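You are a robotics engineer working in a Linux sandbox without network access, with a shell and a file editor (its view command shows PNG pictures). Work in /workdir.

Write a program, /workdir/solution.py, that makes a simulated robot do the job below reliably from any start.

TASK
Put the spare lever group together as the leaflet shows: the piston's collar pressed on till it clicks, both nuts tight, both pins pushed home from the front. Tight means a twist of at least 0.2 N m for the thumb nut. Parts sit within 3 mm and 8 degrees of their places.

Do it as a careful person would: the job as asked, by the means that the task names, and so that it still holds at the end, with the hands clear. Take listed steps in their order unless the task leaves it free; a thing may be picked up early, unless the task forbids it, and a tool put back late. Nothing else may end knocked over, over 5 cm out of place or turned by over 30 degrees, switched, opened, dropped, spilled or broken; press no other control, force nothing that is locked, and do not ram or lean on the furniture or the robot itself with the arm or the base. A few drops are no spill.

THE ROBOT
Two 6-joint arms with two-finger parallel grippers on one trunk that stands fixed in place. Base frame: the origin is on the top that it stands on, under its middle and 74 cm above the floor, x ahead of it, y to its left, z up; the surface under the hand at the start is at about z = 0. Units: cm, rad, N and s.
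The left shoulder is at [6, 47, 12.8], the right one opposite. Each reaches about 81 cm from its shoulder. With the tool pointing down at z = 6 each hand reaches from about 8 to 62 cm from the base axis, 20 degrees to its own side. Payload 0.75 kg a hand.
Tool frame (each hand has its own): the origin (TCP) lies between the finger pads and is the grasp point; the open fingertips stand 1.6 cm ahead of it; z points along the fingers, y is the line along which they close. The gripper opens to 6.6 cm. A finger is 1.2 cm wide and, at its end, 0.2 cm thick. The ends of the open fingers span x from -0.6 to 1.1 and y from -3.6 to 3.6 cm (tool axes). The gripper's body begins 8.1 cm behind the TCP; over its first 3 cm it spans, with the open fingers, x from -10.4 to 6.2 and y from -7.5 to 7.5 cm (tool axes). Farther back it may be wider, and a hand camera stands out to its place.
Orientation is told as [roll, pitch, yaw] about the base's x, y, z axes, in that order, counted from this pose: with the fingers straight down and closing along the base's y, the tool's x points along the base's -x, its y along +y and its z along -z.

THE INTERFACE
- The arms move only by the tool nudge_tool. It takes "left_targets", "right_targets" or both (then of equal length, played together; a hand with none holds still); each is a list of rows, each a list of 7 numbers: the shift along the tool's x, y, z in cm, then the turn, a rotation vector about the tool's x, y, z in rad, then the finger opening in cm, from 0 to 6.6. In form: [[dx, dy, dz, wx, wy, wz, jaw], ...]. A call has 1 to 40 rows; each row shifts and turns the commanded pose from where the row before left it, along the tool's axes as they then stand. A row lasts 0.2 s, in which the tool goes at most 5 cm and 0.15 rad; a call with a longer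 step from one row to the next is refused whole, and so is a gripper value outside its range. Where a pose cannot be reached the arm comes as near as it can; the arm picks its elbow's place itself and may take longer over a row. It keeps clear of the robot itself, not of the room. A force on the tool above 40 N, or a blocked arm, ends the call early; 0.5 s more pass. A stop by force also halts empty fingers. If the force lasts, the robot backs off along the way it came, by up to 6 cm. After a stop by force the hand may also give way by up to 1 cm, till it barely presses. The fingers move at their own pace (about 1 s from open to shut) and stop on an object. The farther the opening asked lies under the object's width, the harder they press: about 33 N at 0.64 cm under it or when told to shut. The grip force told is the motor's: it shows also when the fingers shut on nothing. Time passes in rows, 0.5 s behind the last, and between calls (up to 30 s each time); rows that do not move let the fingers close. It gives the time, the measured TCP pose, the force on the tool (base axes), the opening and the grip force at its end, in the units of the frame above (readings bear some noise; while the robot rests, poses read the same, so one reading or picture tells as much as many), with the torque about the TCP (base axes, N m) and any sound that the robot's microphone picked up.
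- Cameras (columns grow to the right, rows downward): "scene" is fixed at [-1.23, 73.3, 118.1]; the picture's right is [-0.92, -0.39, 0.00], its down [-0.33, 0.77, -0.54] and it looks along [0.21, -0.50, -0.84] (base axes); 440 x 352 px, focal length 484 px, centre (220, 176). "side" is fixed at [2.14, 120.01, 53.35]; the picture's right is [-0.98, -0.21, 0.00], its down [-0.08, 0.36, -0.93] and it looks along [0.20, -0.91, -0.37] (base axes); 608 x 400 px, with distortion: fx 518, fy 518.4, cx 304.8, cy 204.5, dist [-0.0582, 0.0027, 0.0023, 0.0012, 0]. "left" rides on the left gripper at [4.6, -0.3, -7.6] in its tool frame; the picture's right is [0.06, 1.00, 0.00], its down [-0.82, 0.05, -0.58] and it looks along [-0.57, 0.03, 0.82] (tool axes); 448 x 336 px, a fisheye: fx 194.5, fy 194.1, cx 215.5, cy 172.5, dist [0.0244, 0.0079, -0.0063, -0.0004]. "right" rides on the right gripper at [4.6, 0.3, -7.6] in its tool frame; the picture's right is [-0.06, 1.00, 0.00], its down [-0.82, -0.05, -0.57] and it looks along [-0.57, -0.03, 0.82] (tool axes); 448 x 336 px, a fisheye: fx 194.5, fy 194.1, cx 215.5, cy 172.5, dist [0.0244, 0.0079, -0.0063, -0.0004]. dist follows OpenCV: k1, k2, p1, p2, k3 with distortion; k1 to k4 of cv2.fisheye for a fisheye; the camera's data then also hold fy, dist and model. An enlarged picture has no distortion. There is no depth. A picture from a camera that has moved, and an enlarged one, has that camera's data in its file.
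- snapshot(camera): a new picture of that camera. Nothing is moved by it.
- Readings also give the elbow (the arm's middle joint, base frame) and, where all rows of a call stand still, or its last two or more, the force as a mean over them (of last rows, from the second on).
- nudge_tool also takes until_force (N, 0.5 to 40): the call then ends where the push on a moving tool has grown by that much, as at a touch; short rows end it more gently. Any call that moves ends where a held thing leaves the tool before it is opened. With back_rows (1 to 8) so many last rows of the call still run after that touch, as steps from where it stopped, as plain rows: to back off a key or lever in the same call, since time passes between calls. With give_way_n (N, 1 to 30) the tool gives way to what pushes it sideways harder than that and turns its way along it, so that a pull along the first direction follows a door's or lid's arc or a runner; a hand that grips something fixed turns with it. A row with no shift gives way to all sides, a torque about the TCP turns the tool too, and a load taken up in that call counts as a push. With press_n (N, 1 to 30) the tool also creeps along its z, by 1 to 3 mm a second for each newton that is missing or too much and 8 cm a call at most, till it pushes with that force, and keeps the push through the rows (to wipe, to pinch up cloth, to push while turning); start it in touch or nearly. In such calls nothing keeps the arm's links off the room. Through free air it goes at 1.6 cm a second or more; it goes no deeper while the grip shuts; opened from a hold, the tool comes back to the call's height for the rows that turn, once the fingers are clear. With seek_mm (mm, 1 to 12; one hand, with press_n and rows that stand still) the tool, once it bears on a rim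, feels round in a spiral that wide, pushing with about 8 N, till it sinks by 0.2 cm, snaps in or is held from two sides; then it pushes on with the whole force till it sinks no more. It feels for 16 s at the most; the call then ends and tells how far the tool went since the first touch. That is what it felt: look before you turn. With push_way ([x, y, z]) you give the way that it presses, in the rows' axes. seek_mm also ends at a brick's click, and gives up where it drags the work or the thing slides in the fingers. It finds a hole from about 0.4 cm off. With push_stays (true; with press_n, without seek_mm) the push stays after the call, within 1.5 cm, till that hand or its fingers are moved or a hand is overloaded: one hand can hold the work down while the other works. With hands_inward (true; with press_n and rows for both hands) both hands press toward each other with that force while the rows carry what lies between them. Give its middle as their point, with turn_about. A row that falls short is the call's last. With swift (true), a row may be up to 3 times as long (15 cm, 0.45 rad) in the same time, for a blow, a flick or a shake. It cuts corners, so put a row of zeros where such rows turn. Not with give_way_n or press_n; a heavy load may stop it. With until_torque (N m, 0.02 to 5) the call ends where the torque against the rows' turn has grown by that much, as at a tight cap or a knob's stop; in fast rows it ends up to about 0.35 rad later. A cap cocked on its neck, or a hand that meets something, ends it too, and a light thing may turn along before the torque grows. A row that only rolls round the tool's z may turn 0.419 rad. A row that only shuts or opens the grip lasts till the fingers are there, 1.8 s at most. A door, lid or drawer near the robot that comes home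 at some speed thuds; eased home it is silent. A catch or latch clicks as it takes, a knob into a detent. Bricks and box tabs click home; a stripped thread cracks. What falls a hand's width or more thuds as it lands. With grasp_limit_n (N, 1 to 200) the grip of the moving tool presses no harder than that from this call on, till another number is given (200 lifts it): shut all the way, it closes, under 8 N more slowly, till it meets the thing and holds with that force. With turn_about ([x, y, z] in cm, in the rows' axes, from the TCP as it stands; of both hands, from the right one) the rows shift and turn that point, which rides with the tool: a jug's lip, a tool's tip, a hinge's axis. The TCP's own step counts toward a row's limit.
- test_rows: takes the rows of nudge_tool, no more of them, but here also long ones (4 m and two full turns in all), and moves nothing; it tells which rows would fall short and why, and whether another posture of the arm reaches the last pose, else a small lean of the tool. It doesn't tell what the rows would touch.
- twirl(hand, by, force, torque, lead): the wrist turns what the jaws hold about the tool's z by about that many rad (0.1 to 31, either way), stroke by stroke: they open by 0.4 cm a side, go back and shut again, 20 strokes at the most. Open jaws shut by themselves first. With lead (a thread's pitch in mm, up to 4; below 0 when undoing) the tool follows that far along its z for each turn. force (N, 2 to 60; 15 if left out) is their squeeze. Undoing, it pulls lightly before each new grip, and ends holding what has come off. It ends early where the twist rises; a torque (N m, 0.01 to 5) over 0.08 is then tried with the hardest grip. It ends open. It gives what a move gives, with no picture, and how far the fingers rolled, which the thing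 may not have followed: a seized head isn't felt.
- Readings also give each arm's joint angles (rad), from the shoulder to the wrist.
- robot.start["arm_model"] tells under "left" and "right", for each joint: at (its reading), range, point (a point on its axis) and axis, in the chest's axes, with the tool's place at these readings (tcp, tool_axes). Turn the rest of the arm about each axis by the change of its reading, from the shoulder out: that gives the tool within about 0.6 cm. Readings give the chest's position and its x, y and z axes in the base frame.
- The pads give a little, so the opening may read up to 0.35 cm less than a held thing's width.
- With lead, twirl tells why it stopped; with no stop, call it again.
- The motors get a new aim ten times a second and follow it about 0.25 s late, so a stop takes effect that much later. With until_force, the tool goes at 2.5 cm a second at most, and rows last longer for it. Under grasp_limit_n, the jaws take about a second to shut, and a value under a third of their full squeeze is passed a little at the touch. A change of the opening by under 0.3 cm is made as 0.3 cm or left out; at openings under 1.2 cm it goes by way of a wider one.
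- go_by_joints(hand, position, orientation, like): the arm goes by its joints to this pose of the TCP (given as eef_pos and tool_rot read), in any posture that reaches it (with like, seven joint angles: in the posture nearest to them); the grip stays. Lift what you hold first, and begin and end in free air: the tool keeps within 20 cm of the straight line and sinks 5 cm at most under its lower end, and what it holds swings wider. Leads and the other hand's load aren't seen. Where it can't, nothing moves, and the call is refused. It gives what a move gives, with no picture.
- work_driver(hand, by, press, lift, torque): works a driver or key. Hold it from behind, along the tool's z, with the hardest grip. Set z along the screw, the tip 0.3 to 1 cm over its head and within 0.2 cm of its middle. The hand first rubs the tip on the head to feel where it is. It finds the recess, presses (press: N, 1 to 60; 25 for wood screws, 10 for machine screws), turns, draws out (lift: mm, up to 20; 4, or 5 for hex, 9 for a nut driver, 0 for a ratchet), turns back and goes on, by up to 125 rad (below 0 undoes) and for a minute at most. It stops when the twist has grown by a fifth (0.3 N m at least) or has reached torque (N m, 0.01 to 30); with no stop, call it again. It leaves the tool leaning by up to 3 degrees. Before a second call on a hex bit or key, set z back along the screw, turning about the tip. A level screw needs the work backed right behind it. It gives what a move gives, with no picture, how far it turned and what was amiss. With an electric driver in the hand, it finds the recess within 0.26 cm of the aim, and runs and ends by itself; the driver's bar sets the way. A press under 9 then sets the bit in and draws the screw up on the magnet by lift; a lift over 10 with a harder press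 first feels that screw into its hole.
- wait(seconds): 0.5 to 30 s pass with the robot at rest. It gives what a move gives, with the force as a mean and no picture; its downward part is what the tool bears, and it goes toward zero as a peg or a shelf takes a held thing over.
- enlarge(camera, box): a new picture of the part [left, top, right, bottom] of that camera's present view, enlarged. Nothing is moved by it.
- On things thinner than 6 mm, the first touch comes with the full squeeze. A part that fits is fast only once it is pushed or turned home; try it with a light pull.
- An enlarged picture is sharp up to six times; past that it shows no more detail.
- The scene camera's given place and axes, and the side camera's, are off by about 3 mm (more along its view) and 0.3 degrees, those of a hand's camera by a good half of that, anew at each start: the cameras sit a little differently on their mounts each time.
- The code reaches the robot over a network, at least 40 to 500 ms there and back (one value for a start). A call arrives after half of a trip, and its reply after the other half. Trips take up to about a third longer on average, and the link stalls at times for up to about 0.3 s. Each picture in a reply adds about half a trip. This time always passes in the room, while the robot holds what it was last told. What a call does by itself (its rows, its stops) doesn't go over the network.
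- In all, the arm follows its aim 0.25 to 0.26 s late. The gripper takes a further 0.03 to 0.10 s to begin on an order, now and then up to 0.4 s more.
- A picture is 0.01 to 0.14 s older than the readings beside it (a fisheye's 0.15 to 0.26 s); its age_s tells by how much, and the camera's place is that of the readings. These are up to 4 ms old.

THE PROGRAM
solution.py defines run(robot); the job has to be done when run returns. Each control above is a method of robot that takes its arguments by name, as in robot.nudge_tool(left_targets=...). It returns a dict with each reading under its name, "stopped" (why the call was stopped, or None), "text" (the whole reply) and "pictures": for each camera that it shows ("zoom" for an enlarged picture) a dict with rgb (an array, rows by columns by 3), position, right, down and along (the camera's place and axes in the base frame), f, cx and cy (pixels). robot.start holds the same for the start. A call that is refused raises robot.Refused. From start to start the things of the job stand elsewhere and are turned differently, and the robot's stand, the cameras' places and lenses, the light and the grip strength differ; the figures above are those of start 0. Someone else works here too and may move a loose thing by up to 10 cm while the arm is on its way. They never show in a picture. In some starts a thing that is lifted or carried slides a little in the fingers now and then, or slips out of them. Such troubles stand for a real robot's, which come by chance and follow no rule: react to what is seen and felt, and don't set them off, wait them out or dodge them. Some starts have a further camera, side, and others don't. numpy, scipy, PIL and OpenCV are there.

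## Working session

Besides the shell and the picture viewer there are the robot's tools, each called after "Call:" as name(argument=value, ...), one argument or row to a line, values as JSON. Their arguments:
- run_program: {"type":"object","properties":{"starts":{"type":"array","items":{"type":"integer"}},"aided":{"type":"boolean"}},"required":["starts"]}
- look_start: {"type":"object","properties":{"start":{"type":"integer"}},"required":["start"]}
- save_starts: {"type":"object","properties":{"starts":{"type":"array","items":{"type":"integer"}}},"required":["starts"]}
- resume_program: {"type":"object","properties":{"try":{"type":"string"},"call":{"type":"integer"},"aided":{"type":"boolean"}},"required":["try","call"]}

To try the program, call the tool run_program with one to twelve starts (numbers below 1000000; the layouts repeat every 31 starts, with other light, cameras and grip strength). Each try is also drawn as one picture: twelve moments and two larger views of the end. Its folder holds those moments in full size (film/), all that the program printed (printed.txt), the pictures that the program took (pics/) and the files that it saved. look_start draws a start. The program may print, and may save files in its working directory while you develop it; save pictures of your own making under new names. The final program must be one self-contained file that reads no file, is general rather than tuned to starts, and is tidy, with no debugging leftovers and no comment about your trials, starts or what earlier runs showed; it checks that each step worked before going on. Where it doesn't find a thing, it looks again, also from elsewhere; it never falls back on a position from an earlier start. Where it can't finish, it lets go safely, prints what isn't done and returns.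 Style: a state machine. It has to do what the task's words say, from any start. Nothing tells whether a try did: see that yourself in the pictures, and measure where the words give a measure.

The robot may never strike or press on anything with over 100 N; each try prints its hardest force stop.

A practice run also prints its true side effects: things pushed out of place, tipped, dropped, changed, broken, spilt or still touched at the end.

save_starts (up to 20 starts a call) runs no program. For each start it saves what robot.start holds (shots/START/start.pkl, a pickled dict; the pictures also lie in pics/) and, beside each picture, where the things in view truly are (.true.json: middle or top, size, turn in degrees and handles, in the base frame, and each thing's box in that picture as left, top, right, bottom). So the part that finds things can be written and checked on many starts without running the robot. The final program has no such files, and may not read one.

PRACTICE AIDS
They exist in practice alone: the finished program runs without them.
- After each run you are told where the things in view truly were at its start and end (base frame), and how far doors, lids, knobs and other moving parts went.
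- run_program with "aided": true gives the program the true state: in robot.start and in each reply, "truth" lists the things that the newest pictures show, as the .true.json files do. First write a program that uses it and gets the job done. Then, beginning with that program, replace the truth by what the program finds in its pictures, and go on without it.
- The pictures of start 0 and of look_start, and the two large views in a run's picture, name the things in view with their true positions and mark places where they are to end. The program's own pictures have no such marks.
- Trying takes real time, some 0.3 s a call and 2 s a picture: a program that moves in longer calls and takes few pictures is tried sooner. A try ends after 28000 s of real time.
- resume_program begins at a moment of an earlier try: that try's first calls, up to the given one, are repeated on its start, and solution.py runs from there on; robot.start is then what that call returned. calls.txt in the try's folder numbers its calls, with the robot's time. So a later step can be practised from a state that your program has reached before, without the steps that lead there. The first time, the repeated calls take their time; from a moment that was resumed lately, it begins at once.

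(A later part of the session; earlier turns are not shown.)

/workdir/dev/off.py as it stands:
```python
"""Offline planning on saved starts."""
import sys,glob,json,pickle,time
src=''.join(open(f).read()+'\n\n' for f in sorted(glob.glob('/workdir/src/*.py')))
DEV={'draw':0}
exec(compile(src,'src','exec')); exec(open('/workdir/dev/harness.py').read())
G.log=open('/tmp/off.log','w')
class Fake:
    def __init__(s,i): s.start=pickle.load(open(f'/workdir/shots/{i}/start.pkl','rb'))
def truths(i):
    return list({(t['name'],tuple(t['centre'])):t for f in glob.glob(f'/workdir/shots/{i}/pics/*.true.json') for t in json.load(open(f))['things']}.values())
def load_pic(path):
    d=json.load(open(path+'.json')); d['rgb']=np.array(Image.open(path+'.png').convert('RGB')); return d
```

Call:
run_program(
  starts=[13,15,23,24,3,12,27,20,30,1],
  aided=true,
)

```text
start 13: the program ran to its end; ended at 1589 s after 905 calls; force stops 0; side effects: none; picture: runs/046_start13/film.png
truly, at the start (base frame, cm): spare group head middle [40.4, -1.2, 7.9], turned -140.0 degrees; cylinder liner middle [20.6, 3.1, 3.2], turned -56.0 degrees; piston middle [47.5, 25.6, 6.4], turned -84.0 degrees; piston seal middle [38.3, 35.8, 0.4], turned -99.0 degrees; piston seal middle [23.2, 31.4, 0.4], turned 175.0 degrees; spacer ring middle [46.4, 17.0, 0.4], turned 76.0 degrees; cylinder cover middle [24.3, -21.4, 2.3], turned -95.0 degrees; hand lever middle [35.2, -28.9, 3.9], turned -95.0 degrees; cross pin middle [26.4, -31.1, 3.4], turned -95.0 degrees; cross pin middle [26.0, -36.0, 3.4], turned -95.0 degrees; piston collar middle [35.0, 19.5, 0.8], turned 141.0 degrees; thumb nut middle [16.6, -29.8, 1.6], turned -95.0 degrees; thumb nut middle [16.1, -35.8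, 1.6], turned -95.0 degrees; crank nut middle [41.6, 48.4, 16.3], turned -90.0 degrees; mill crank middle [41.6, 44.2, 16.3], turned -90.0 degrees; mill hopper middle [41.6, 48.4, 11.5], turned -90.0 degrees
truly, at the end (base frame, cm): spare group head middle [40.4, -1.2, 7.9], turned -140.0 degrees; cylinder liner middle [43.4, 1.3, 6.4], turned -26.0 degrees; piston middle [43.4, 1.4, 9.4], turned -138.0 degrees; piston seal middle [43.4, 1.3, 5.8], turned 129.0 degrees; piston seal middle [43.4, 1.4, 4.2], turned -26.0 degrees; spacer ring middle [43.4, 1.4, 5.0], turned 108.0 degrees; cylinder cover middle [43.4, 1.3, 10.1], turned 40.0 degrees; hand lever middle [39.4, -2.2, 14.8], turned -139.0 degrees; cross pin middle [46.7, 4.9, 14.8], turned -135.0 degrees; cross pin middle [43.1, 1.7, 14.8], turned -135.0 degrees; piston collar middle [43.4, 1.4, 7.1], turned 46.0 degrees; thumb nut middle [40.4, 4.9, 11.4], turned -71.0 degrees; thumb nut middle [46.4, -2.1, 11.4], turned -69.0 degrees; crank nut middle [41.6, 48.4, 16.3], turned -90.0 degrees; mill crank middle [41.6, 44.2, 16.3], turned -90.0 degrees; mill hopper middle [41.6, 48.4, 11.5], turned -90.0 degrees
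[142] T: put the piston in: the piston is not seen in the hand
[148] T: put the piston in: the piston is not seen in the hand
[905] The lever group is put together.
calls 905 t 1589.2 real 1143 cpu 72

start 15: the program ran to its end; ended at 480 s after 294 calls; force stops 0; side effects: none; picture: runs/046_start15/film.png
truly, at the start (base frame, cm): spare group head middle [35.7, -1.4, 7.9], turned -88.0 degrees; cylinder liner middle [27.9, 24.9, 3.2], turned -58.0 degrees; piston middle [45.2, 23.5, 6.4], turned 54.0 degrees; piston seal middle [45.0, 14.8, 0.4], turned -47.0 degrees; piston seal middle [45.8, -7.1, 0.4], turned 91.0 degrees; spacer ring middle [30.4, 16.0, 0.4], turned -74.0 degrees; cylinder cover middle [34.5, -23.1, 2.3], turned -92.0 degrees; hand lever middle [45.7, -30.1, 3.9], turned -92.0 degrees; cross pin middle [36.9, -32.7, 3.4], turned -92.0 degrees; cross pin middle [36.7, -37.7, 3.4], turned -92.0 degrees; piston collar middle [46.7, 4.3, 0.8], turned -103.0 degrees; thumb nut middle [27.1, -31.8, 1.6], turned -92.0 degrees; thumb nut middle [26.0, -39.6, 1.6], turned -146.0 degrees; parts board middle [36.7, -29.7, 2.4], turned -92.0 degrees; mill crank middle [41.6, 39.2, 16.3], turned -90.0 degrees; lever group leaflet middle [62.4, -10.1, 13.3], turned -90.0 degrees
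truly, at the end (base frame, cm): spare group head middle [35.7, -1.4, 7.9], turned -88.0 degrees; cylinder liner middle [35.5, 2.5, 6.4], turned -68.0 degrees; piston middle [35.6, 2.5, 9.4], turned -88.0 degrees; piston seal middle [35.5, 2.5, 5.8], turned -160.0 degrees; spacer ring middle [35.6, 2.5, 5.0], turned -18.0 degrees; cylinder cover middle [34.5, -23.1, 2.3], turned -92.0 degrees; hand lever middle [45.7, -30.1, 3.9], turned -92.0 degrees; cross pin middle [36.9, -32.7, 3.4], turned -92.0 degrees; piston collar middle [46.7, 4.3, 0.8], turned -103.0 degrees; thumb nut middle [27.1, -31.8, 1.6], turned -92.0 degrees; thumb nut middle [26.0, -39.6, 1.6], turned -146.0 degrees; crank nut middle [41.6, 43.4, 16.3], turned -90.0 degrees; mill crank middle [41.6, 39.2, 16.3], turned -90.0 degrees; mill hopper middle [41.6, 43.4, 11.5], turned -90.0 degrees; ring burr middle [41.6, 43.4, 8.0], turned -90.0 degrees; cone burr middle [41.6, 43.4, 8.6], turned -90.0 degrees
[241] T: put the second seal on: the seal is not where it was
[253] T: put the second seal on: not in its place: seal
[292] T: put the collar on: no grip for the collar
[292] T: put the collar on: no grip for the collar
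[292] T: put the collar on: no grip for the collar
[292] T: put the collar on: no grip for the collar
[294] Not done: put the collar on; press the collar till it clicks; put the cover on; start a thumb nut; run a thumb nut down; start a t
calls 294 t 480.2 real 411 cpu 96

start 23: the program ran to its end; ended at 289 s after 198 calls; force stops 0; side effects: none; picture: runs/046_start23/film.png
truly, at the start (base frame, cm): spare group head middle [35.9, -0.7, 7.9], turned -84.0 degrees; cylinder liner middle [49.5, -5.7, 3.2], turned -84.0 degrees; piston middle [45.9, 28.4, 6.4], turned -107.0 degrees; piston seal middle [28.1, 30.2, 0.4], turned -98.0 degrees; piston seal middle [19.8, 4.3, 0.4], turned 119.0 degrees; spacer ring middle [48.8, 4.2, 0.4], turned -83.0 degrees; cylinder cover middle [29.5, -24.6, 2.3], turned -104.0 degrees; hand lever middle [39.0, -33.8, 3.9], turned -104.0 degrees; cross pin middle [29.9, -34.5, 3.4], turned -104.0 degrees; cross pin middle [28.7, -39.3, 3.4], turned -104.0 degrees; piston collar middle [33.4, 18.5, 0.8], turned -104.0 degrees; thumb nut middle [22.4, -30.8, 1.6], turned -18.0 degrees; thumb nut middle [19.0, -37.4, 1.6], turned -104.0 degrees; crank nut middle [41.6, 43.4, 16.3], turned -90.0 degrees; mill crank middle [41.6, 39.2, 16.3], turned -90.0 degrees; mill hopper middle [41.6, 43.4, 11.5], turned -90.0 degrees
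truly, at the end (base frame, cm): spare group head middle [35.9, -0.7, 7.9], turned -84.0 degrees; cylinder liner middle [35.4, 3.3, 6.4], turned -46.0 degrees; piston middle [35.4, 3.3, 9.4], turned 97.0 degrees; piston seal middle [28.1, 30.2, 0.4], turned -98.0 degrees; piston seal middle [35.4, 3.3, 4.2], turned -37.0 degrees; spacer ring middle [48.8, 4.2, 0.4], turned -83.0 degrees; cylinder cover middle [29.5, -24.6, 2.3], turned -104.0 degrees; hand lever middle [39.0, -33.8, 3.9], turned -104.0 degrees; cross pin middle [29.9, -34.5, 3.4], turned -104.0 degrees; cross pin middle [28.7, -39.3, 3.4], turned -104.0 degrees; piston collar middle [33.4, 18.5, 0.8], turned -104.0 degrees; thumb nut middle [22.4, -30.8, 1.6], turned -18.0 degrees; thumb nut middle [19.0, -37.4, 1.6], turned -104.0 degrees; crank nut middle [41.6, 43.4, 16.3], turned -90.0 degrees; mill crank middle [41.6, 39.2, 16.3], turned -90.0 degrees; mill hopper middle [41.6, 43.4, 11.5], turned -90.0 degrees
[196] T: put the spacer ring on: no grip for the spacer ring
[196] T: put the spacer ring on: no grip for the spacer ring
[196] T: put the spacer ring on: no grip for the spacer ring
[196] T: put the spacer ring on: no grip for the spacer ring
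[198] Not done: put the spacer ring on; put the second seal on; put the collar on; press the collar till it clicks; put the cover on; st
calls 198 t 288.9 real 294 cpu 78

start 24: the program ran to its end; ended at 1531 s after 944 calls; force stops 0; side effects: none; picture: runs/046_start24/film.png
truly, at the start (base frame, cm): spare group head middle [34.7, -3.8, 7.9], turned -90.0 degrees; cylinder liner middle [46.8, -2.1, 3.2], turned -135.0 degrees; piston middle [48.5, 20.4, 6.4], turned -105.0 degrees; piston seal middle [46.8, 7.7, 0.4], turned -82.0 degrees; piston seal middle [19.0, -8.4, 0.4], turned -43.0 degrees; spacer ring middle [30.5, 23.7, 0.4], turned 90.0 degrees; cylinder cover middle [29.0, -24.4, 2.3], turned -95.0 degrees; hand lever middle [39.8, -32.1, 3.9], turned -95.0 degrees; cross pin middle [31.0, -34.2, 3.4], turned -95.0 degrees; cross pin middle [30.5, -39.2, 3.4], turned -95.0 degrees; piston collar middle [40.6, 18.2, 0.8], turned -119.0 degrees; thumb nut middle [21.2, -32.7, 1.6], turned -95.0 degrees; thumb nut middle [20.6, -38.7, 1.6], turned -95.0 degrees; crank nut middle [41.6, 43.4, 16.3], turned -90.0 degrees; mill hopper middle [41.6, 43.4, 11.5], turned -90.0 degrees; mill crank middle [41.6, 39.2, 16.3], turned -90.0 degrees
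truly, at the end (base frame, cm): spare group head middle [34.7, -3.8, 7.9], turned -90.0 degrees; cylinder liner middle [34.7, 0.2, 6.4], turned -180.0 degrees; piston middle [34.7, 0.1, 9.4], turned -90.0 degrees; piston seal middle [34.7, 0.1, 4.2], turned -129.0 degrees; piston seal middle [34.7, 0.2, 5.8], turned -99.0 degrees; spacer ring middle [34.8, 0.1, 5.0], turned -134.0 degrees; cylinder cover middle [34.7, 0.1, 10.1], turned -90.0 degrees; hand lever middle [34.8, -5.2, 14.8], turned -89.0 degrees; cross pin middle [34.2, 5.0, 14.8], turned -80.0 degrees; cross pin middle [34.3, 0.2, 14.8], turned -88.0 degrees; piston collar middle [34.7, 0.1, 7.1], turned -144.0 degrees; thumb nut middle [30.1, 0.2, 11.4], turned -127.0 degrees; thumb nut middle [39.3, 0.2, 11.4], turned 77.0 degrees; crank nut middle [41.6, 43.4, 16.3], turned -90.0 degrees; mill crank middle [41.6, 39.2, 16.3], turned -90.0 degrees; mill hopper middle [41.6, 43.4, 11.5], turned -90.0 degrees
[275] T: put the collar on: the collar is not where it was
[479] T: start a thumb nut: the thumb nut does not start on its stud
[556] T: start a thumb nut: the thumb nut does not start on its stud
[944] The lever group is put together.
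calls 944 t 1531.3 real 1175 cpu 69

start 3: the program ran to its end; ended at 1512 s after 866 calls; force stops 0; side effects: none; picture: runs/046_start3/film.png
truly, at the start (base frame, cm): spare group head middle [36.1, -8.2, 7.9], turned -179.0 degrees; cylinder liner middle [37.7, 19.5, 3.2], turned 19.0 degrees; piston middle [47.3, 18.3, 6.4], turned -106.0 degrees; piston seal middle [18.4, 26.0, 0.4], turned -177.0 degrees; piston seal middle [25.3, 3.7, 0.4], turned -72.0 degrees; spacer ring middle [45.9, 10.0, 0.4], turned -158.0 degrees; cylinder cover middle [27.8, -27.5, 2.3], turned -93.0 degrees; hand lever middle [39.0, -34.7, 3.9], turned -93.0 degrees; cross pin middle [30.2, -37.1, 3.4], turned -93.0 degrees; cross pin middle [30.0, -42.1, 3.4], turned -93.0 degrees; piston collar middle [38.9, 2.8, 0.8], turned -80.0 degrees; thumb nut middle [20.4, -36.2, 1.6], turned -93.0 degrees; thumb nut middle [19.3, -43.9, 1.6], turned -27.0 degrees; crank nut middle [41.6, 43.4, 16.3], turned -90.0 degrees; mill hopper middle [41.6, 43.4, 11.5], turned -90.0 degrees; mill crank middle [41.6, 39.2, 16.3], turned -90.0 degrees
truly, at the end (base frame, cm): spare group head middle [36.2, -8.4, 7.9], turned -180.0 degrees; cylinder liner middle [40.2, -8.4, 6.4], turned -112.0 degrees; piston middle [40.1, -8.4, 9.4], turned -178.0 degrees; piston seal middle [40.1, -8.4, 5.8], turned 90.0 degrees; piston seal middle [40.1, -8.3, 4.2], turned -88.0 degrees; spacer ring middle [40.1, -8.3, 5.0], turned 138.0 degrees; cylinder cover middle [40.1, -8.4, 10.1], turned -180.0 degrees; hand lever middle [34.8, -8.6, 14.8], turned -178.0 degrees; cross pin middle [45.0, -7.8, 14.8], turned -169.0 degrees; cross pin middle [40.2, -8.0, 14.8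], turned -173.0 degrees; piston collar middle [40.1, -8.3, 7.1], turned -13.0 degrees; thumb nut middle [40.1, -3.8, 11.4], turned -40.0 degrees; thumb nut middle [40.2, -13.0, 11.4], turned 164.0 degrees; crank nut middle [41.6, 43.4, 16.3], turned -90.0 degrees; mill crank middle [41.6, 39.2, 16.3], turned -90.0 degrees; mill hopper middle [41.6, 43.4, 11.5], turned -90.0 degrees
[420] The thumb nut is not in its place; taking it again.
[770] The pin is not in its place; taking it again.
[821] The pin is not in its place; taking it again.
[866] The lever group is put together.
calls 866 t 1511.9 real 1120 cpu 67

start 12: the program ran to its end; ended at 1473 s after 924 calls; force stops 0; side effects: none; picture: runs/046_start12/film.png
truly, at the start (base frame, cm): spare group head middle [39.3, 6.4, 7.9], turned -74.0 degrees; cylinder liner middle [29.6, 23.5, 3.2], turned 173.0 degrees; piston middle [46.1, 31.8, 6.4], turned -139.0 degrees; piston seal middle [29.0, 37.8, 0.4], turned 118.0 degrees; piston seal middle [9.7, 15.1, 0.4], turned 73.0 degrees; spacer ring middle [24.2, 12.1, 0.4], turned -131.0 degrees; cylinder cover middle [28.6, -12.9, 2.3], turned -91.0 degrees; hand lever middle [40.0, -19.7, 3.9], turned -91.0 degrees; cross pin middle [31.4, -22.5, 3.4], turned -91.0 degrees; cross pin middle [31.3, -27.5, 3.4], turned -91.0 degrees; piston collar middle [40.7, 24.3, 0.8], turned -97.0 degrees; thumb nut middle [20.0, -21.4, 1.6], turned 146.0 degrees; thumb nut middle [21.4, -27.8, 1.6], turned -91.0 degrees; parts board middle [31.0, -19.5, 2.4], turned -91.0 degrees; mill crank middle [41.6, 49.2, 16.3], turned -90.0 degrees; lever group leaflet middle [62.0, 0.5, 13.3], turned -85.0 degrees
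truly, at the end (base frame, cm): spare group head middle [39.3, 6.4, 7.9], turned -74.0 degrees; cylinder liner middle [38.3, 10.2, 6.4], turned 84.0 degrees; piston middle [38.2, 10.2, 9.4], turned 107.0 degrees; piston seal middle [38.3, 10.2, 5.8], turned 61.0 degrees; piston seal middle [38.2, 10.2, 4.2], turned 52.0 degrees; spacer ring middle [38.2, 10.2, 5.0], turned -173.0 degrees; cylinder cover middle [38.2, 10.2, 10.1], turned 106.0 degrees; hand lever middle [39.8, 5.1, 14.8], turned -73.0 degrees; cross pin middle [36.4, 14.7, 14.8], turned -71.0 degrees; cross pin middle [37.8, 10.1, 14.8], turned -64.0 degrees; piston collar middle [38.2, 10.2, 7.1], turned -103.0 degrees; thumb nut middle [33.7, 9.0, 11.4], turned 120.0 degrees; thumb nut middle [42.6, 11.5, 11.4], turned -4.0 degrees; mill crank middle [41.6, 49.2, 16.3], turned -90.0 degrees; crank nut middle [41.6, 53.4, 16.3], turned -90.0 degrees; mill hopper middle [41.6, 53.4, 11.5], turned -90.0 degrees
[176] T: put the first seal on: the seal is not where it was
[378] T: put the cover on: the right arm stopped in row 18 (right hand): the held thing left the tool; the commanded pose is now the mea
[924] The lever group is put together.
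calls 924 t 1473.1 real 1114 cpu 66

start 27: the program ran to its end; ended at 1420 s after 863 calls; force stops 0; side effects: none; picture: runs/046_start27/film.png
truly, at the start (base frame, cm): spare group head middle [27.1, -0.5, 7.9], turned 177.0 degrees; cylinder liner middle [41.5, 16.3, 3.2], turned 63.0 degrees; piston middle [42.5, 25.5, 6.4], turned -111.0 degrees; piston seal middle [23.5, 39.1, 0.4], turned -142.0 degrees; piston seal middle [16.3, 16.6, 0.4], turned -166.0 degrees; spacer ring middle [30.7, 26.1, 0.4], turned 108.0 degrees; cylinder cover middle [25.3, -17.4, 2.3], turned -88.0 degrees; hand lever middle [37.0, -23.6, 3.9], turned -88.0 degrees; cross pin middle [28.4, -26.8, 3.4], turned -88.0 degrees; cross pin middle [28.6, -31.8, 3.4], turned -88.0 degrees; piston collar middle [30.9, 12.6, 0.8], turned 46.0 degrees; thumb nut middle [19.6, -25.1, 1.6], turned 177.0 degrees; thumb nut middle [20.0, -34.3, 1.6], turned -102.0 degrees; parts board middle [28.0, -23.8, 2.4], turned -88.0 degrees; lever group leaflet middle [59.2, 3.4, 13.3], turned -90.0 degrees; mill crank middle [36.6, 49.2, 16.3], turned -90.0 degrees
truly, at the end (base frame, cm): spare group head middle [27.1, -0.5, 7.9], turned 177.0 degrees; cylinder liner middle [31.0, -0.7, 6.4], turned -48.0 degrees; piston middle [31.0, -0.7, 9.4], turned 178.0 degrees; piston seal middle [31.0, -0.7, 4.2], turned 89.0 degrees; piston seal middle [31.0, -0.7, 5.8], turned -109.0 degrees; spacer ring middle [31.0, -0.7, 5.0], turned 135.0 degrees; cylinder cover middle [31.0, -0.6, 10.1], turned 177.0 degrees; hand lever middle [25.7, -0.5, 14.8], turned 178.0 degrees; cross pin middle [35.9, -0.4, 14.8], turned 176.0 degrees; cross pin middle [31.1, -0.3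, 14.8], turned 177.0 degrees; piston collar middle [31.0, -0.6, 7.1], turned 31.0 degrees; thumb nut middle [31.3, 3.9, 11.4], turned 161.0 degrees; thumb nut middle [30.8, -5.3, 11.4], turned -115.0 degrees; mill crank middle [36.6, 49.2, 16.3], turned -90.0 degrees; crank nut middle [36.6, 53.4, 16.3], turned -90.0 degrees; mill hopper middle [36.6, 53.4, 11.5], turned -90.0 degrees
[817] The pin is not in its place; taking it again.
[863] The lever group is put together.
calls 863 t 1420.1 real 1016 cpu 68

start 20: the program ran to its end; ended at 1524 s after 973 calls; force stops 0; side effects: none; picture: runs/046_start20/film.png
truly, at the start (base frame, cm): spare group head middle [21.5, 3.7, 7.9], turned -75.0 degrees; cylinder liner middle [32.3, 29.1, 3.2], turned -88.0 degrees; piston middle [47.3, 26.7, 6.4], turned -85.0 degrees; piston seal middle [46.4, 9.0, 0.4], turned 91.0 degrees; piston seal middle [41.4, -2.0, 0.4], turned -14.0 degrees; spacer ring middle [16.1, 26.2, 0.4], turned 98.0 degrees; cylinder cover middle [32.5, -18.1, 2.3], turned -89.0 degrees; hand lever middle [44.1, -24.5, 3.9], turned -89.0 degrees; cross pin middle [35.5, -27.5, 3.4], turned -89.0 degrees; cross pin middle [35.6, -32.5, 3.4], turned -89.0 degrees; piston collar middle [38.5, 10.5, 0.8], turned -89.0 degrees; thumb nut middle [25.6, -27.2, 1.6], turned -89.0 degrees; thumb nut middle [25.7, -33.2, 1.6], turned -89.0 degrees; parts board middle [35.1, -24.5, 2.4], turned -89.0 degrees; lever group leaflet middle [63.9, -3.4, 13.3], turned -91.0 degrees
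truly, at the end (base frame, cm): spare group head middle [21.5, 3.7, 7.9], turned -75.0 degrees; cylinder liner middle [20.5, 7.6, 6.4], turned -102.0 degrees; piston middle [20.5, 7.5, 9.4], turned -74.0 degrees; piston seal middle [20.5, 7.6, 5.8], turned -167.0 degrees; piston seal middle [20.5, 7.6, 4.2], turned 2.0 degrees; spacer ring middle [20.5, 7.5, 5.0], turned 99.0 degrees; cylinder cover middle [20.5, 7.5, 10.1], turned -75.0 degrees; hand lever middle [22.0, 2.4, 14.8], turned -74.0 degrees; cross pin middle [18.6, 12.0, 14.8], turned -65.0 degrees; cross pin middle [20.1, 7.4, 14.8], turned -71.0 degrees; piston collar middle [20.5, 7.5, 7.1], turned -120.0 degrees; thumb nut middle [24.9, 8.8, 11.4], turned -87.0 degrees; thumb nut middle [16.1, 6.4, 11.4], turned -87.0 degrees; mill crank middle [41.6, 49.2, 16.3], turned -90.0 degrees; crank nut middle [41.6, 53.4, 16.3], turned -90.0 degrees; mill hopper middle [41.6, 53.4, 11.5], turned -90.0 degrees
[740] The pin is not in its place; taking it again.
[834] The pin is not in its place; taking it again.
[880] The pin is not in its place; taking it again.
[927] The pin is not in its place; taking it again.
[971] The pin is not in its place; taking it again.
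[973] Not done: push a pin home
calls 973 t 1523.5 real 1185 cpu 67

start 30: the program ran to its end; ended at 1648 s after 868 calls; force stops 0; side effects: none; picture: runs/046_start30/film.png
truly, at the start (base frame, cm): spare group head middle [14.6, 24.3, 7.9], turned 166.0 degrees; cylinder liner middle [36.7, 29.6, 3.2], turned 112.0 degrees; piston middle [45.2, 30.8, 6.4], turned -100.0 degrees; piston seal middle [22.2, 39.5, 0.4], turned -91.0 degrees; piston seal middle [10.8, 1.2, 0.4], turned -136.0 degrees; spacer ring middle [33.1, 13.0, 0.4], turned 45.0 degrees; cylinder cover middle [28.0, -16.3, 2.3], turned -84.0 degrees; hand lever middle [40.2, -21.6, 3.9], turned -84.0 degrees; cross pin middle [32.0, -25.4, 3.4], turned -84.0 degrees; cross pin middle [32.5, -30.4, 3.4], turned -84.0 degrees; piston collar middle [41.0, 12.9, 0.8], turned -118.0 degrees; thumb nut middle [22.1, -26.0, 1.6], turned -84.0 degrees; thumb nut middle [22.7, -32.0, 1.6], turned -84.0 degrees; parts board middle [31.2, -22.5, 2.4], turned -84.0 degrees; mill crank middle [36.6, 49.2, 16.3], turned -90.0 degrees; lever group leaflet middle [59.3, 3.6, 13.3], turned -90.0 degrees
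truly, at the end (base frame, cm): spare group head middle [14.6, 24.3, 7.9], turned 166.0 degrees; cylinder liner middle [18.5, 23.3, 6.4], turned 115.0 degrees; piston middle [18.4, 23.3, 9.4], turned -13.0 degrees; piston seal middle [18.4, 23.3, 5.8], turned -70.0 degrees; piston seal middle [18.4, 23.3, 4.2], turned 97.0 degrees; spacer ring middle [18.4, 23.3, 5.0], turned 52.0 degrees; cylinder cover middle [18.4, 23.3, 10.1], turned 166.0 degrees; hand lever middle [13.2, 24.4, 14.8], turned 167.0 degrees; cross pin middle [23.2, 22.6, 14.8], turned 170.0 degrees; cross pin middle [18.5, 23.7, 14.8], turned 168.0 degrees; piston collar middle [18.4, 23.3, 7.1], turned 1.0 degrees; thumb nut middle [17.4, 18.9, 11.4], turned 18.0 degrees; thumb nut middle [19.6, 27.8, 11.4], turned -108.0 degrees; mill crank middle [36.6, 49.2, 16.3], turned -90.0 degrees; crank nut middle [36.6, 53.4, 16.3], turned -90.0 degrees; mill hopper middle [36.6, 53.4, 11.5], turned -90.0 degrees
[868] The lever group is put together.
calls 868 t 1647.4 real 1119 cpu 69

start 1: the program ran to its end; ended at 526 s after 374 calls; force stops 1, the hardest at 40 N; side effects: lg cover is still touched; lg cover does not stay where it was left; picture: runs/046_start1/film.png
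truly, at the start (base frame, cm): spare group head middle [23.4, 8.9, 7.9], turned -102.0 degrees; cylinder liner middle [47.9, 23.4, 3.2], turned -120.0 degrees; piston middle [44.1, 35.9, 6.4], turned -99.0 degrees; piston seal middle [35.8, 41.3, 0.4], turned -61.0 degrees; piston seal middle [41.5, 12.2, 0.4], turned -153.0 degrees; spacer ring middle [25.0, 39.7, 0.4], turned 92.0 degrees; cylinder cover middle [36.4, -17.5, 2.3], turned -124.0 degrees; hand lever middle [42.3, -29.4, 3.9], turned -124.0 degrees; cross pin middle [33.5, -27.0, 3.4], turned -124.0 degrees; cross pin middle [30.7, -31.1, 3.4], turned -124.0 degrees; piston collar middle [37.1, 26.4, 0.8], turned -92.0 degrees; thumb nut middle [25.6, -21.1, 1.6], turned -124.0 degrees; thumb nut middle [20.6, -26.3, 1.6], turned 165.0 degrees; parts board middle [34.8, -24.3, 2.4], turned -124.0 degrees; lever group leaflet middle [64.2, 3.4, 13.3], turned -90.0 degrees; mill crank middle [41.6, 49.2, 16.3], turned -90.0 degrees
truly, at the end (base frame, cm): spare group head middle [23.5, 8.9, 7.9], turned -102.0 degrees; cylinder liner middle [24.3, 12.8, 6.4], turned -11.0 degrees; piston middle [24.4, 12.7, 9.4], turned -102.0 degrees; piston seal middle [24.4, 12.8, 4.2], turned -34.0 degrees; piston seal middle [24.4, 12.8, 5.8], turned -178.0 degrees; spacer ring middle [24.4, 12.7, 5.0], turned 76.0 degrees; cylinder cover middle [15.8, -14.5, 10.7], turned 0.0 degrees; hand lever middle [42.3, -29.4, 3.9], turned -124.0 degrees; cross pin middle [33.5, -27.0, 3.4], turned -124.0 degrees; cross pin middle [30.7, -31.1, 3.4], turned -124.0 degrees; piston collar middle [24.4, 12.7, 7.1], turned -123.0 degrees; thumb nut middle [25.6, -21.1, 1.6], turned -124.0 degrees; thumb nut middle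 [20.6, -26.3, 1.6], turned 165.0 degrees; parts board middle [34.8, -24.3, 2.4], turned -124.0 degrees
[360] T: put the cover on: the left arm stopped in row 10 (left hand): the arm was blocked; the commanded pose is now the measured one
[362] T: put the cover on: the left arm stopped in row 5 (left hand): the arm was blocked; the commanded pose is now the measured one
[365] T: put the cover on: the left arm stopped in row 5 (left hand): the arm was blocked; the commanded pose is now the measured one
[367] T: put the cover on: the left arm stopped in row 5 (left hand): the arm was blocked; the commanded pose is now the measured one
[370] T: put the cover on: the left arm stopped in row 5 (left hand): the arm was blocked; the commanded pose is now the measured one
[373] T: put the cover on: the left arm stopped in row 6 (left hand): the arm was blocked; the commanded pose is now the measured one
[374] T: put the cover on: the left arm stopped in row 4 (left hand): the force on the tool passed its limit at 40 N (the readings are f
[374] Not done: put the cover on; start a thumb nut; run a thumb nut down; start a thumb nut; run a thumb nut down; tighten a thumb nut;
calls 374 t 525.9 real 417 cpu 47
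```

```bash
cd /workdir && cat dev/lq.sh dev/lg.sh dev/lv.py dev/tr.py; sed -n 1,200p dev/harness.py | head -120
```

```text
#!/bin/bash
# lq.sh run from to [width]: the log between two call numbers, quiet
/workdir/dev/lg.sh $1 $2 $3 ${4:-170} | grep -v "ease(\|park(\|travel(\|approach(\|check_table\|^[0-9 .]*-> \|shove(\|check_load\|retreat(" | sed 's/^ *\([0-9]*\) [0-9.]* /\1 /; s/\. nudge //; s/ M \[[^]]*\]//; s/{.grasp_limit_n.: \([0-9.]*\)}/g\1/'
#!/bin/bash
# lg.sh run from to [width]: the log between two call numbers, without tracebacks
awk -v a=$2 -v b=$3 '$1 ~ /^[0-9]+$/ && $1>=a && $1<=b' /workdir/runs/$1/log.txt | grep -v 'File "\|Traceback' | sed 's/ band \[.*//; s/ cpu [0-9.]*$//; s/  */ /g; s/\[ /[/g; s/ \]/]/g' | cut -c1-${4:-190}
exec(open('/workdir/dev/off.py').read())
for run in sys.argv[1:]:
    last=None; H=None; out=[]
    for n,name,k,r in pickle.load(open(f'/workdir/runs/{run}/calls.pkl','rb')):
        T={t['name']:t for t in truth_list(r)}
        if 'spare group head' in T: H=true_pose(T['spare group head'])
        if 'hand lever' in T and H is not None:
            L=inv(H)@true_pose(T['hand lever']); v=tuple(L[:3,3].round(2))
            if abs(v[2]-14.8)<1.5 and abs(v[0])<1.5 and v!=last: out.append(f'{n}:{v[0]:.2f},{v[1]:.2f},{v[2]-14.8:.2f}'); last=v
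    print(run,' '.join(out[:14]))
"""python3 dev/tr.py run name [from] : the truth of a thing over the calls"""
import sys,pickle,glob
C=pickle.load(open(glob.glob(f'/workdir/runs/{sys.argv[1]}*/calls.pkl')[0],'rb')); last=None
for n,name,k,r in C:
    if len(sys.argv)>3 and n<int(sys.argv[3]): continue
    t=r.get('truth'); t=t.get('things',[]) if isinstance(t,dict) else t or []
    s=[(x['centre'],x['yaw'],x['tilt']) for x in t if sys.argv[2] in x['name']]
    if s and s!=last: print(n,name,r.get('t'),s); last=s
import pickle, time, os, sys, traceback, functools, builtins
from PIL import Image
np.set_printoptions(suppress=True,linewidth=200,precision=2)
class G: n=0; log=None; truth={}; t=0; depth=0; cpu=0; pics=0; t0=time.time(); last=None; calls=[]
def say(*a):
    if G.log is None: G.log=open('log.txt','w')
    builtins.print(f'{G.n:4d} {G.t:6.1f}',' '*G.depth,*a,file=G.log,flush=True)
NAMES={'spare group head':HEAD,'parts board':BOARD,'cylinder liner':LINER,'piston':PISTON,'piston seal':SEAL,'spacer ring':SPACER,'piston collar':COLLAR,'cylinder cover':COVER,'thumb nut':NUT,'hand lever':LEVER,'cross pin':PIN}
CENTRE={HEAD:(4,0,7.9),BOARD:(0,0,2.41),LINER:(0,0,3.2),PISTON:(0,0,6.4),SEAL:(0,0,.4),SPACER:(0,0,.4),COLLAR:(0,0,.8),COVER:(0,0,.5),NUT:(0,0,.8),LEVER:(5.42,0,0),PIN:(0,0,.45)}
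def all_truths(robot):
    import glob,json
    T=truth_list(robot.start); c=[t['centre'] for t in T if t['name']=='spare group head']
    for i in range(31):
        S=list({(t['name'],tuple(t['centre'])):t for f in glob.glob(f'/workdir/shots/{i}/pics/*.true.json') for t in json.load(open(f))['things']}.values())
        if c and any(t['centre']==c[0] for t in S): return S
    return T
def truth_list(r):
    t=r.get('truth')
    if isinstance(t,dict): t=t.get('things',[])
    return t or []
def true_pose(t):
    k=NAMES[t['name']]; M=flat(*t['centre'],math.radians(t['yaw']))
    if k is PIN: M=M@ALONG_Y
    return M@shift(*-np.array(CENTRE[k]))
def versus(thing):
    c=carry(thing.world(),CENTRE[thing.kind]); ts=[t for t in truth_list(G.last or {}) if NAMES.get(t['name']) is thing.kind]
    if not ts: return ''
    t=min(ts,key=lambda t:norm(c-t['centre']))
    return f"err {c-t['centre']} tilt {math.degrees(tilt_of(thing.world())):.1f}/{t['tilt']} yaw {math.degrees(yaw_of(thing.world())):.1f}/{t['yaw']}"
class Tap:
    def __init__(s,robot): s.r=robot; s.start=robot.start; s.Refused=robot.Refused
    def __getattr__(s,name):
        f=getattr(s.r,name)
        def call(**k):
            r=f(**k); G.n+=1; G.t=r.get('t',G.t)
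            if truth_list(r): G.last=r
            G.calls.append((G.n,name,k,{a:b for a,b in r.items() if a not in('pictures','text')}))
            if name in('enlarge','snapshot'): return r
            h=k.get('hand') or ('left' if 'left_targets' in k else 'right')
            rows=k.get(h+'_targets',[]); o={a:b for a,b in k.items() if 'targets' not in a}
            extra=[l for l in r['text'].splitlines() if not l.startswith(('t:','left','right','chest','truth'))]
            if h+'_eef_pos' in r: say('.',name[:5],h[0],len(rows),o or '','pos',np.array(r[h+'_eef_pos']),'F',np.array(r[h+'_wrist_force']),'M',np.array(r[h+'_moment']),'w',r[h+'_width'],r[h+'_finger_force'],str(extra)[:400] if extra else '',[(t['centre'][2],t['tilt']) for t in truth_list(r) if t['name'] in DEV.get('watch',())] or '')
            else: say('.',name,r['text'][:400])
            if name not in ('nudge_tool','wait'): say('   ',{a:b for a,b in r.items() if not a.startswith(('left','right','chest','truth','text','pictures'))})
            return r
        return call
    def __reduce__(s): return (str,('robot',))
def draw(pic,body,pose,blockers,im=None,col=(0,255,255)):
    im=pic.rgb.copy() if im is None else im
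    p,t,_=edge_samples(pic,body,pose,blockers,5,1500)
    if len(p):
        uv,n,_=project_edges(pic,pose,p,t); sure=match_edges(pic,uv,n,1.0)[2]
        for (u,v),k in zip(uv,sure): cv2.circle(im,(int(round(u*16)),int(round(v*16))),10,col if k>0.4 else (255,0,255),-1,cv2.LINE_AA,4)
    return im
def short(a):
    if isinstance(a,(Arm,Camera,Kind)): return a.name
    if isinstance(a,View): return a.camera.name
    if isinstance(a,Thing): return a.kind.name
    if isinstance(a,(float,np.floating)): return f'{a:.2f}'
    if isinstance(a,(int,str,bool)): return str(a)
    return '_'
def traced(cls,*names):
    for name in names:
        if not hasattr(cls,name): continue
        def make(f,name):
            @functools.wraps(f)
            def g(self,*a,**k):
                say(name+'('+','.join(map(short,a))+')'); G.depth+=1
                try: r=f(self,*a,**k)
                finally: G.depth-=1
                if isinstance(r,(float,bool,str)): say(' ->',short(r))
                return r
            return g
        setattr(cls,name,make(getattr(cls,name),name))
_locate=locate
def locate(*a,**k):
    G.fit=_locate(*a,**k); return G.fit
_measure=Cell.measure
def measure(self,pic,cam,thing,*a,**k):
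    t0=time.process_time(); before=thing.world(); rel=self.belief.expect(cam,thing,thing.kind.radius); bl=self.blockers(cam,thing); G.fit=None
    fit=_measure(self,pic,cam,thing,*a,**k); f=fit or G.fit; sd=np.sqrt(np.diag(rel[1]))
    if f:
        off=gap(rel[0],f.pose)
        say('  see',thing.kind.name,'OK' if fit else 'REJECTED',f'score {f.score:.2f} n {f.count} chi {off@np.linalg.solve(rel[1],off):.1f} off',off[:3],np.degrees(off[3:]).round(1),f'sd {sd[:3].max():.2f}',versus(thing),f'cpu {time.process_time()-t0:.1f}')
    else: say('  see',thing.kind.name,'NONE')
    if DEV.get('draw',1):
        pic.over=draw(pic,thing.body(),f.pose if f else rel[0],bl,getattr(pic,'over',None),(0,255,255) if fit else (255,255,0))
        Image.fromarray(pic.over).save(f'v{G.n:04d}.jpg',quality=88)
    return fit
Cell.measure=measure
_settle=Cell.settle
def settle(self,arm,goal,point=PINCH,way=-UP,*a,**k):
    r=_settle(self,arm,goal,point,way,*a,**k); m=self.miss(arm,goal,point,way)
    say(f'  settled across {m[0]:.2f} along {m[1]:.2f} turn {math.degrees(m[2]):.1f} band',arm.friction); return r
Cell.settle=settle
traced(Cell,'travel','ease')
traced(Hands,'take','bring','let_go','park','withdraw')
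def checkpoint(obj,name):
    import types; m=sys.modules.setdefault(__name__,types.ModuleType(__name__)); m.__dict__.update(globals())
    pickle.dump((G.n,obj),open(f'ck_{name}.pkl','wb')); say('CHECKPOINT',name,G.n)
Kind.__reduce__=lambda k:(kind_named,(k.name,))
def kind_named(name): return next(k for k in NAMES.values() if k.name==name)
class Loader(pickle.Unpickler):
    def find_class(s,m,n): return globals()[n] if n in globals() and not m.startswith(('numpy','builtins')) else super().find_class(m,n)
def restore(path,tap):
    G.n,obj=Loader(open(path,'rb')).load(); return obj
def addat(cell,k,pose,cov,holder=None):
    t=cell.add(k); t.put(pose,cov,holder); return t
def aided_things(cell,truths):
    out={}
    for t in truths:
        k=NAMES.get(t['name'])
        if k and not any(norm(carry(x.world(),CENTRE[k])-t['centre'])<1 for x in out.get(k,[])):
            cov=spread(0.15,0.02,0.003,0.02 if k.symmetry else 0.001) if k is not PIN else spread(.1,.1,.02,.02)
            out.setdefault(k,[]).append(addat(cell,k,true_pose(t),cov))
    if BOARD not in out: out[BOARD]=[addat(cell,BOARD,out[COVER][0].pose@inv(ON_BOARD[0][1]),spread(.2,.02,.003,.02))]
    return out
class BoxClutter:
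    def __init__(s,truths):
        S=[]
```

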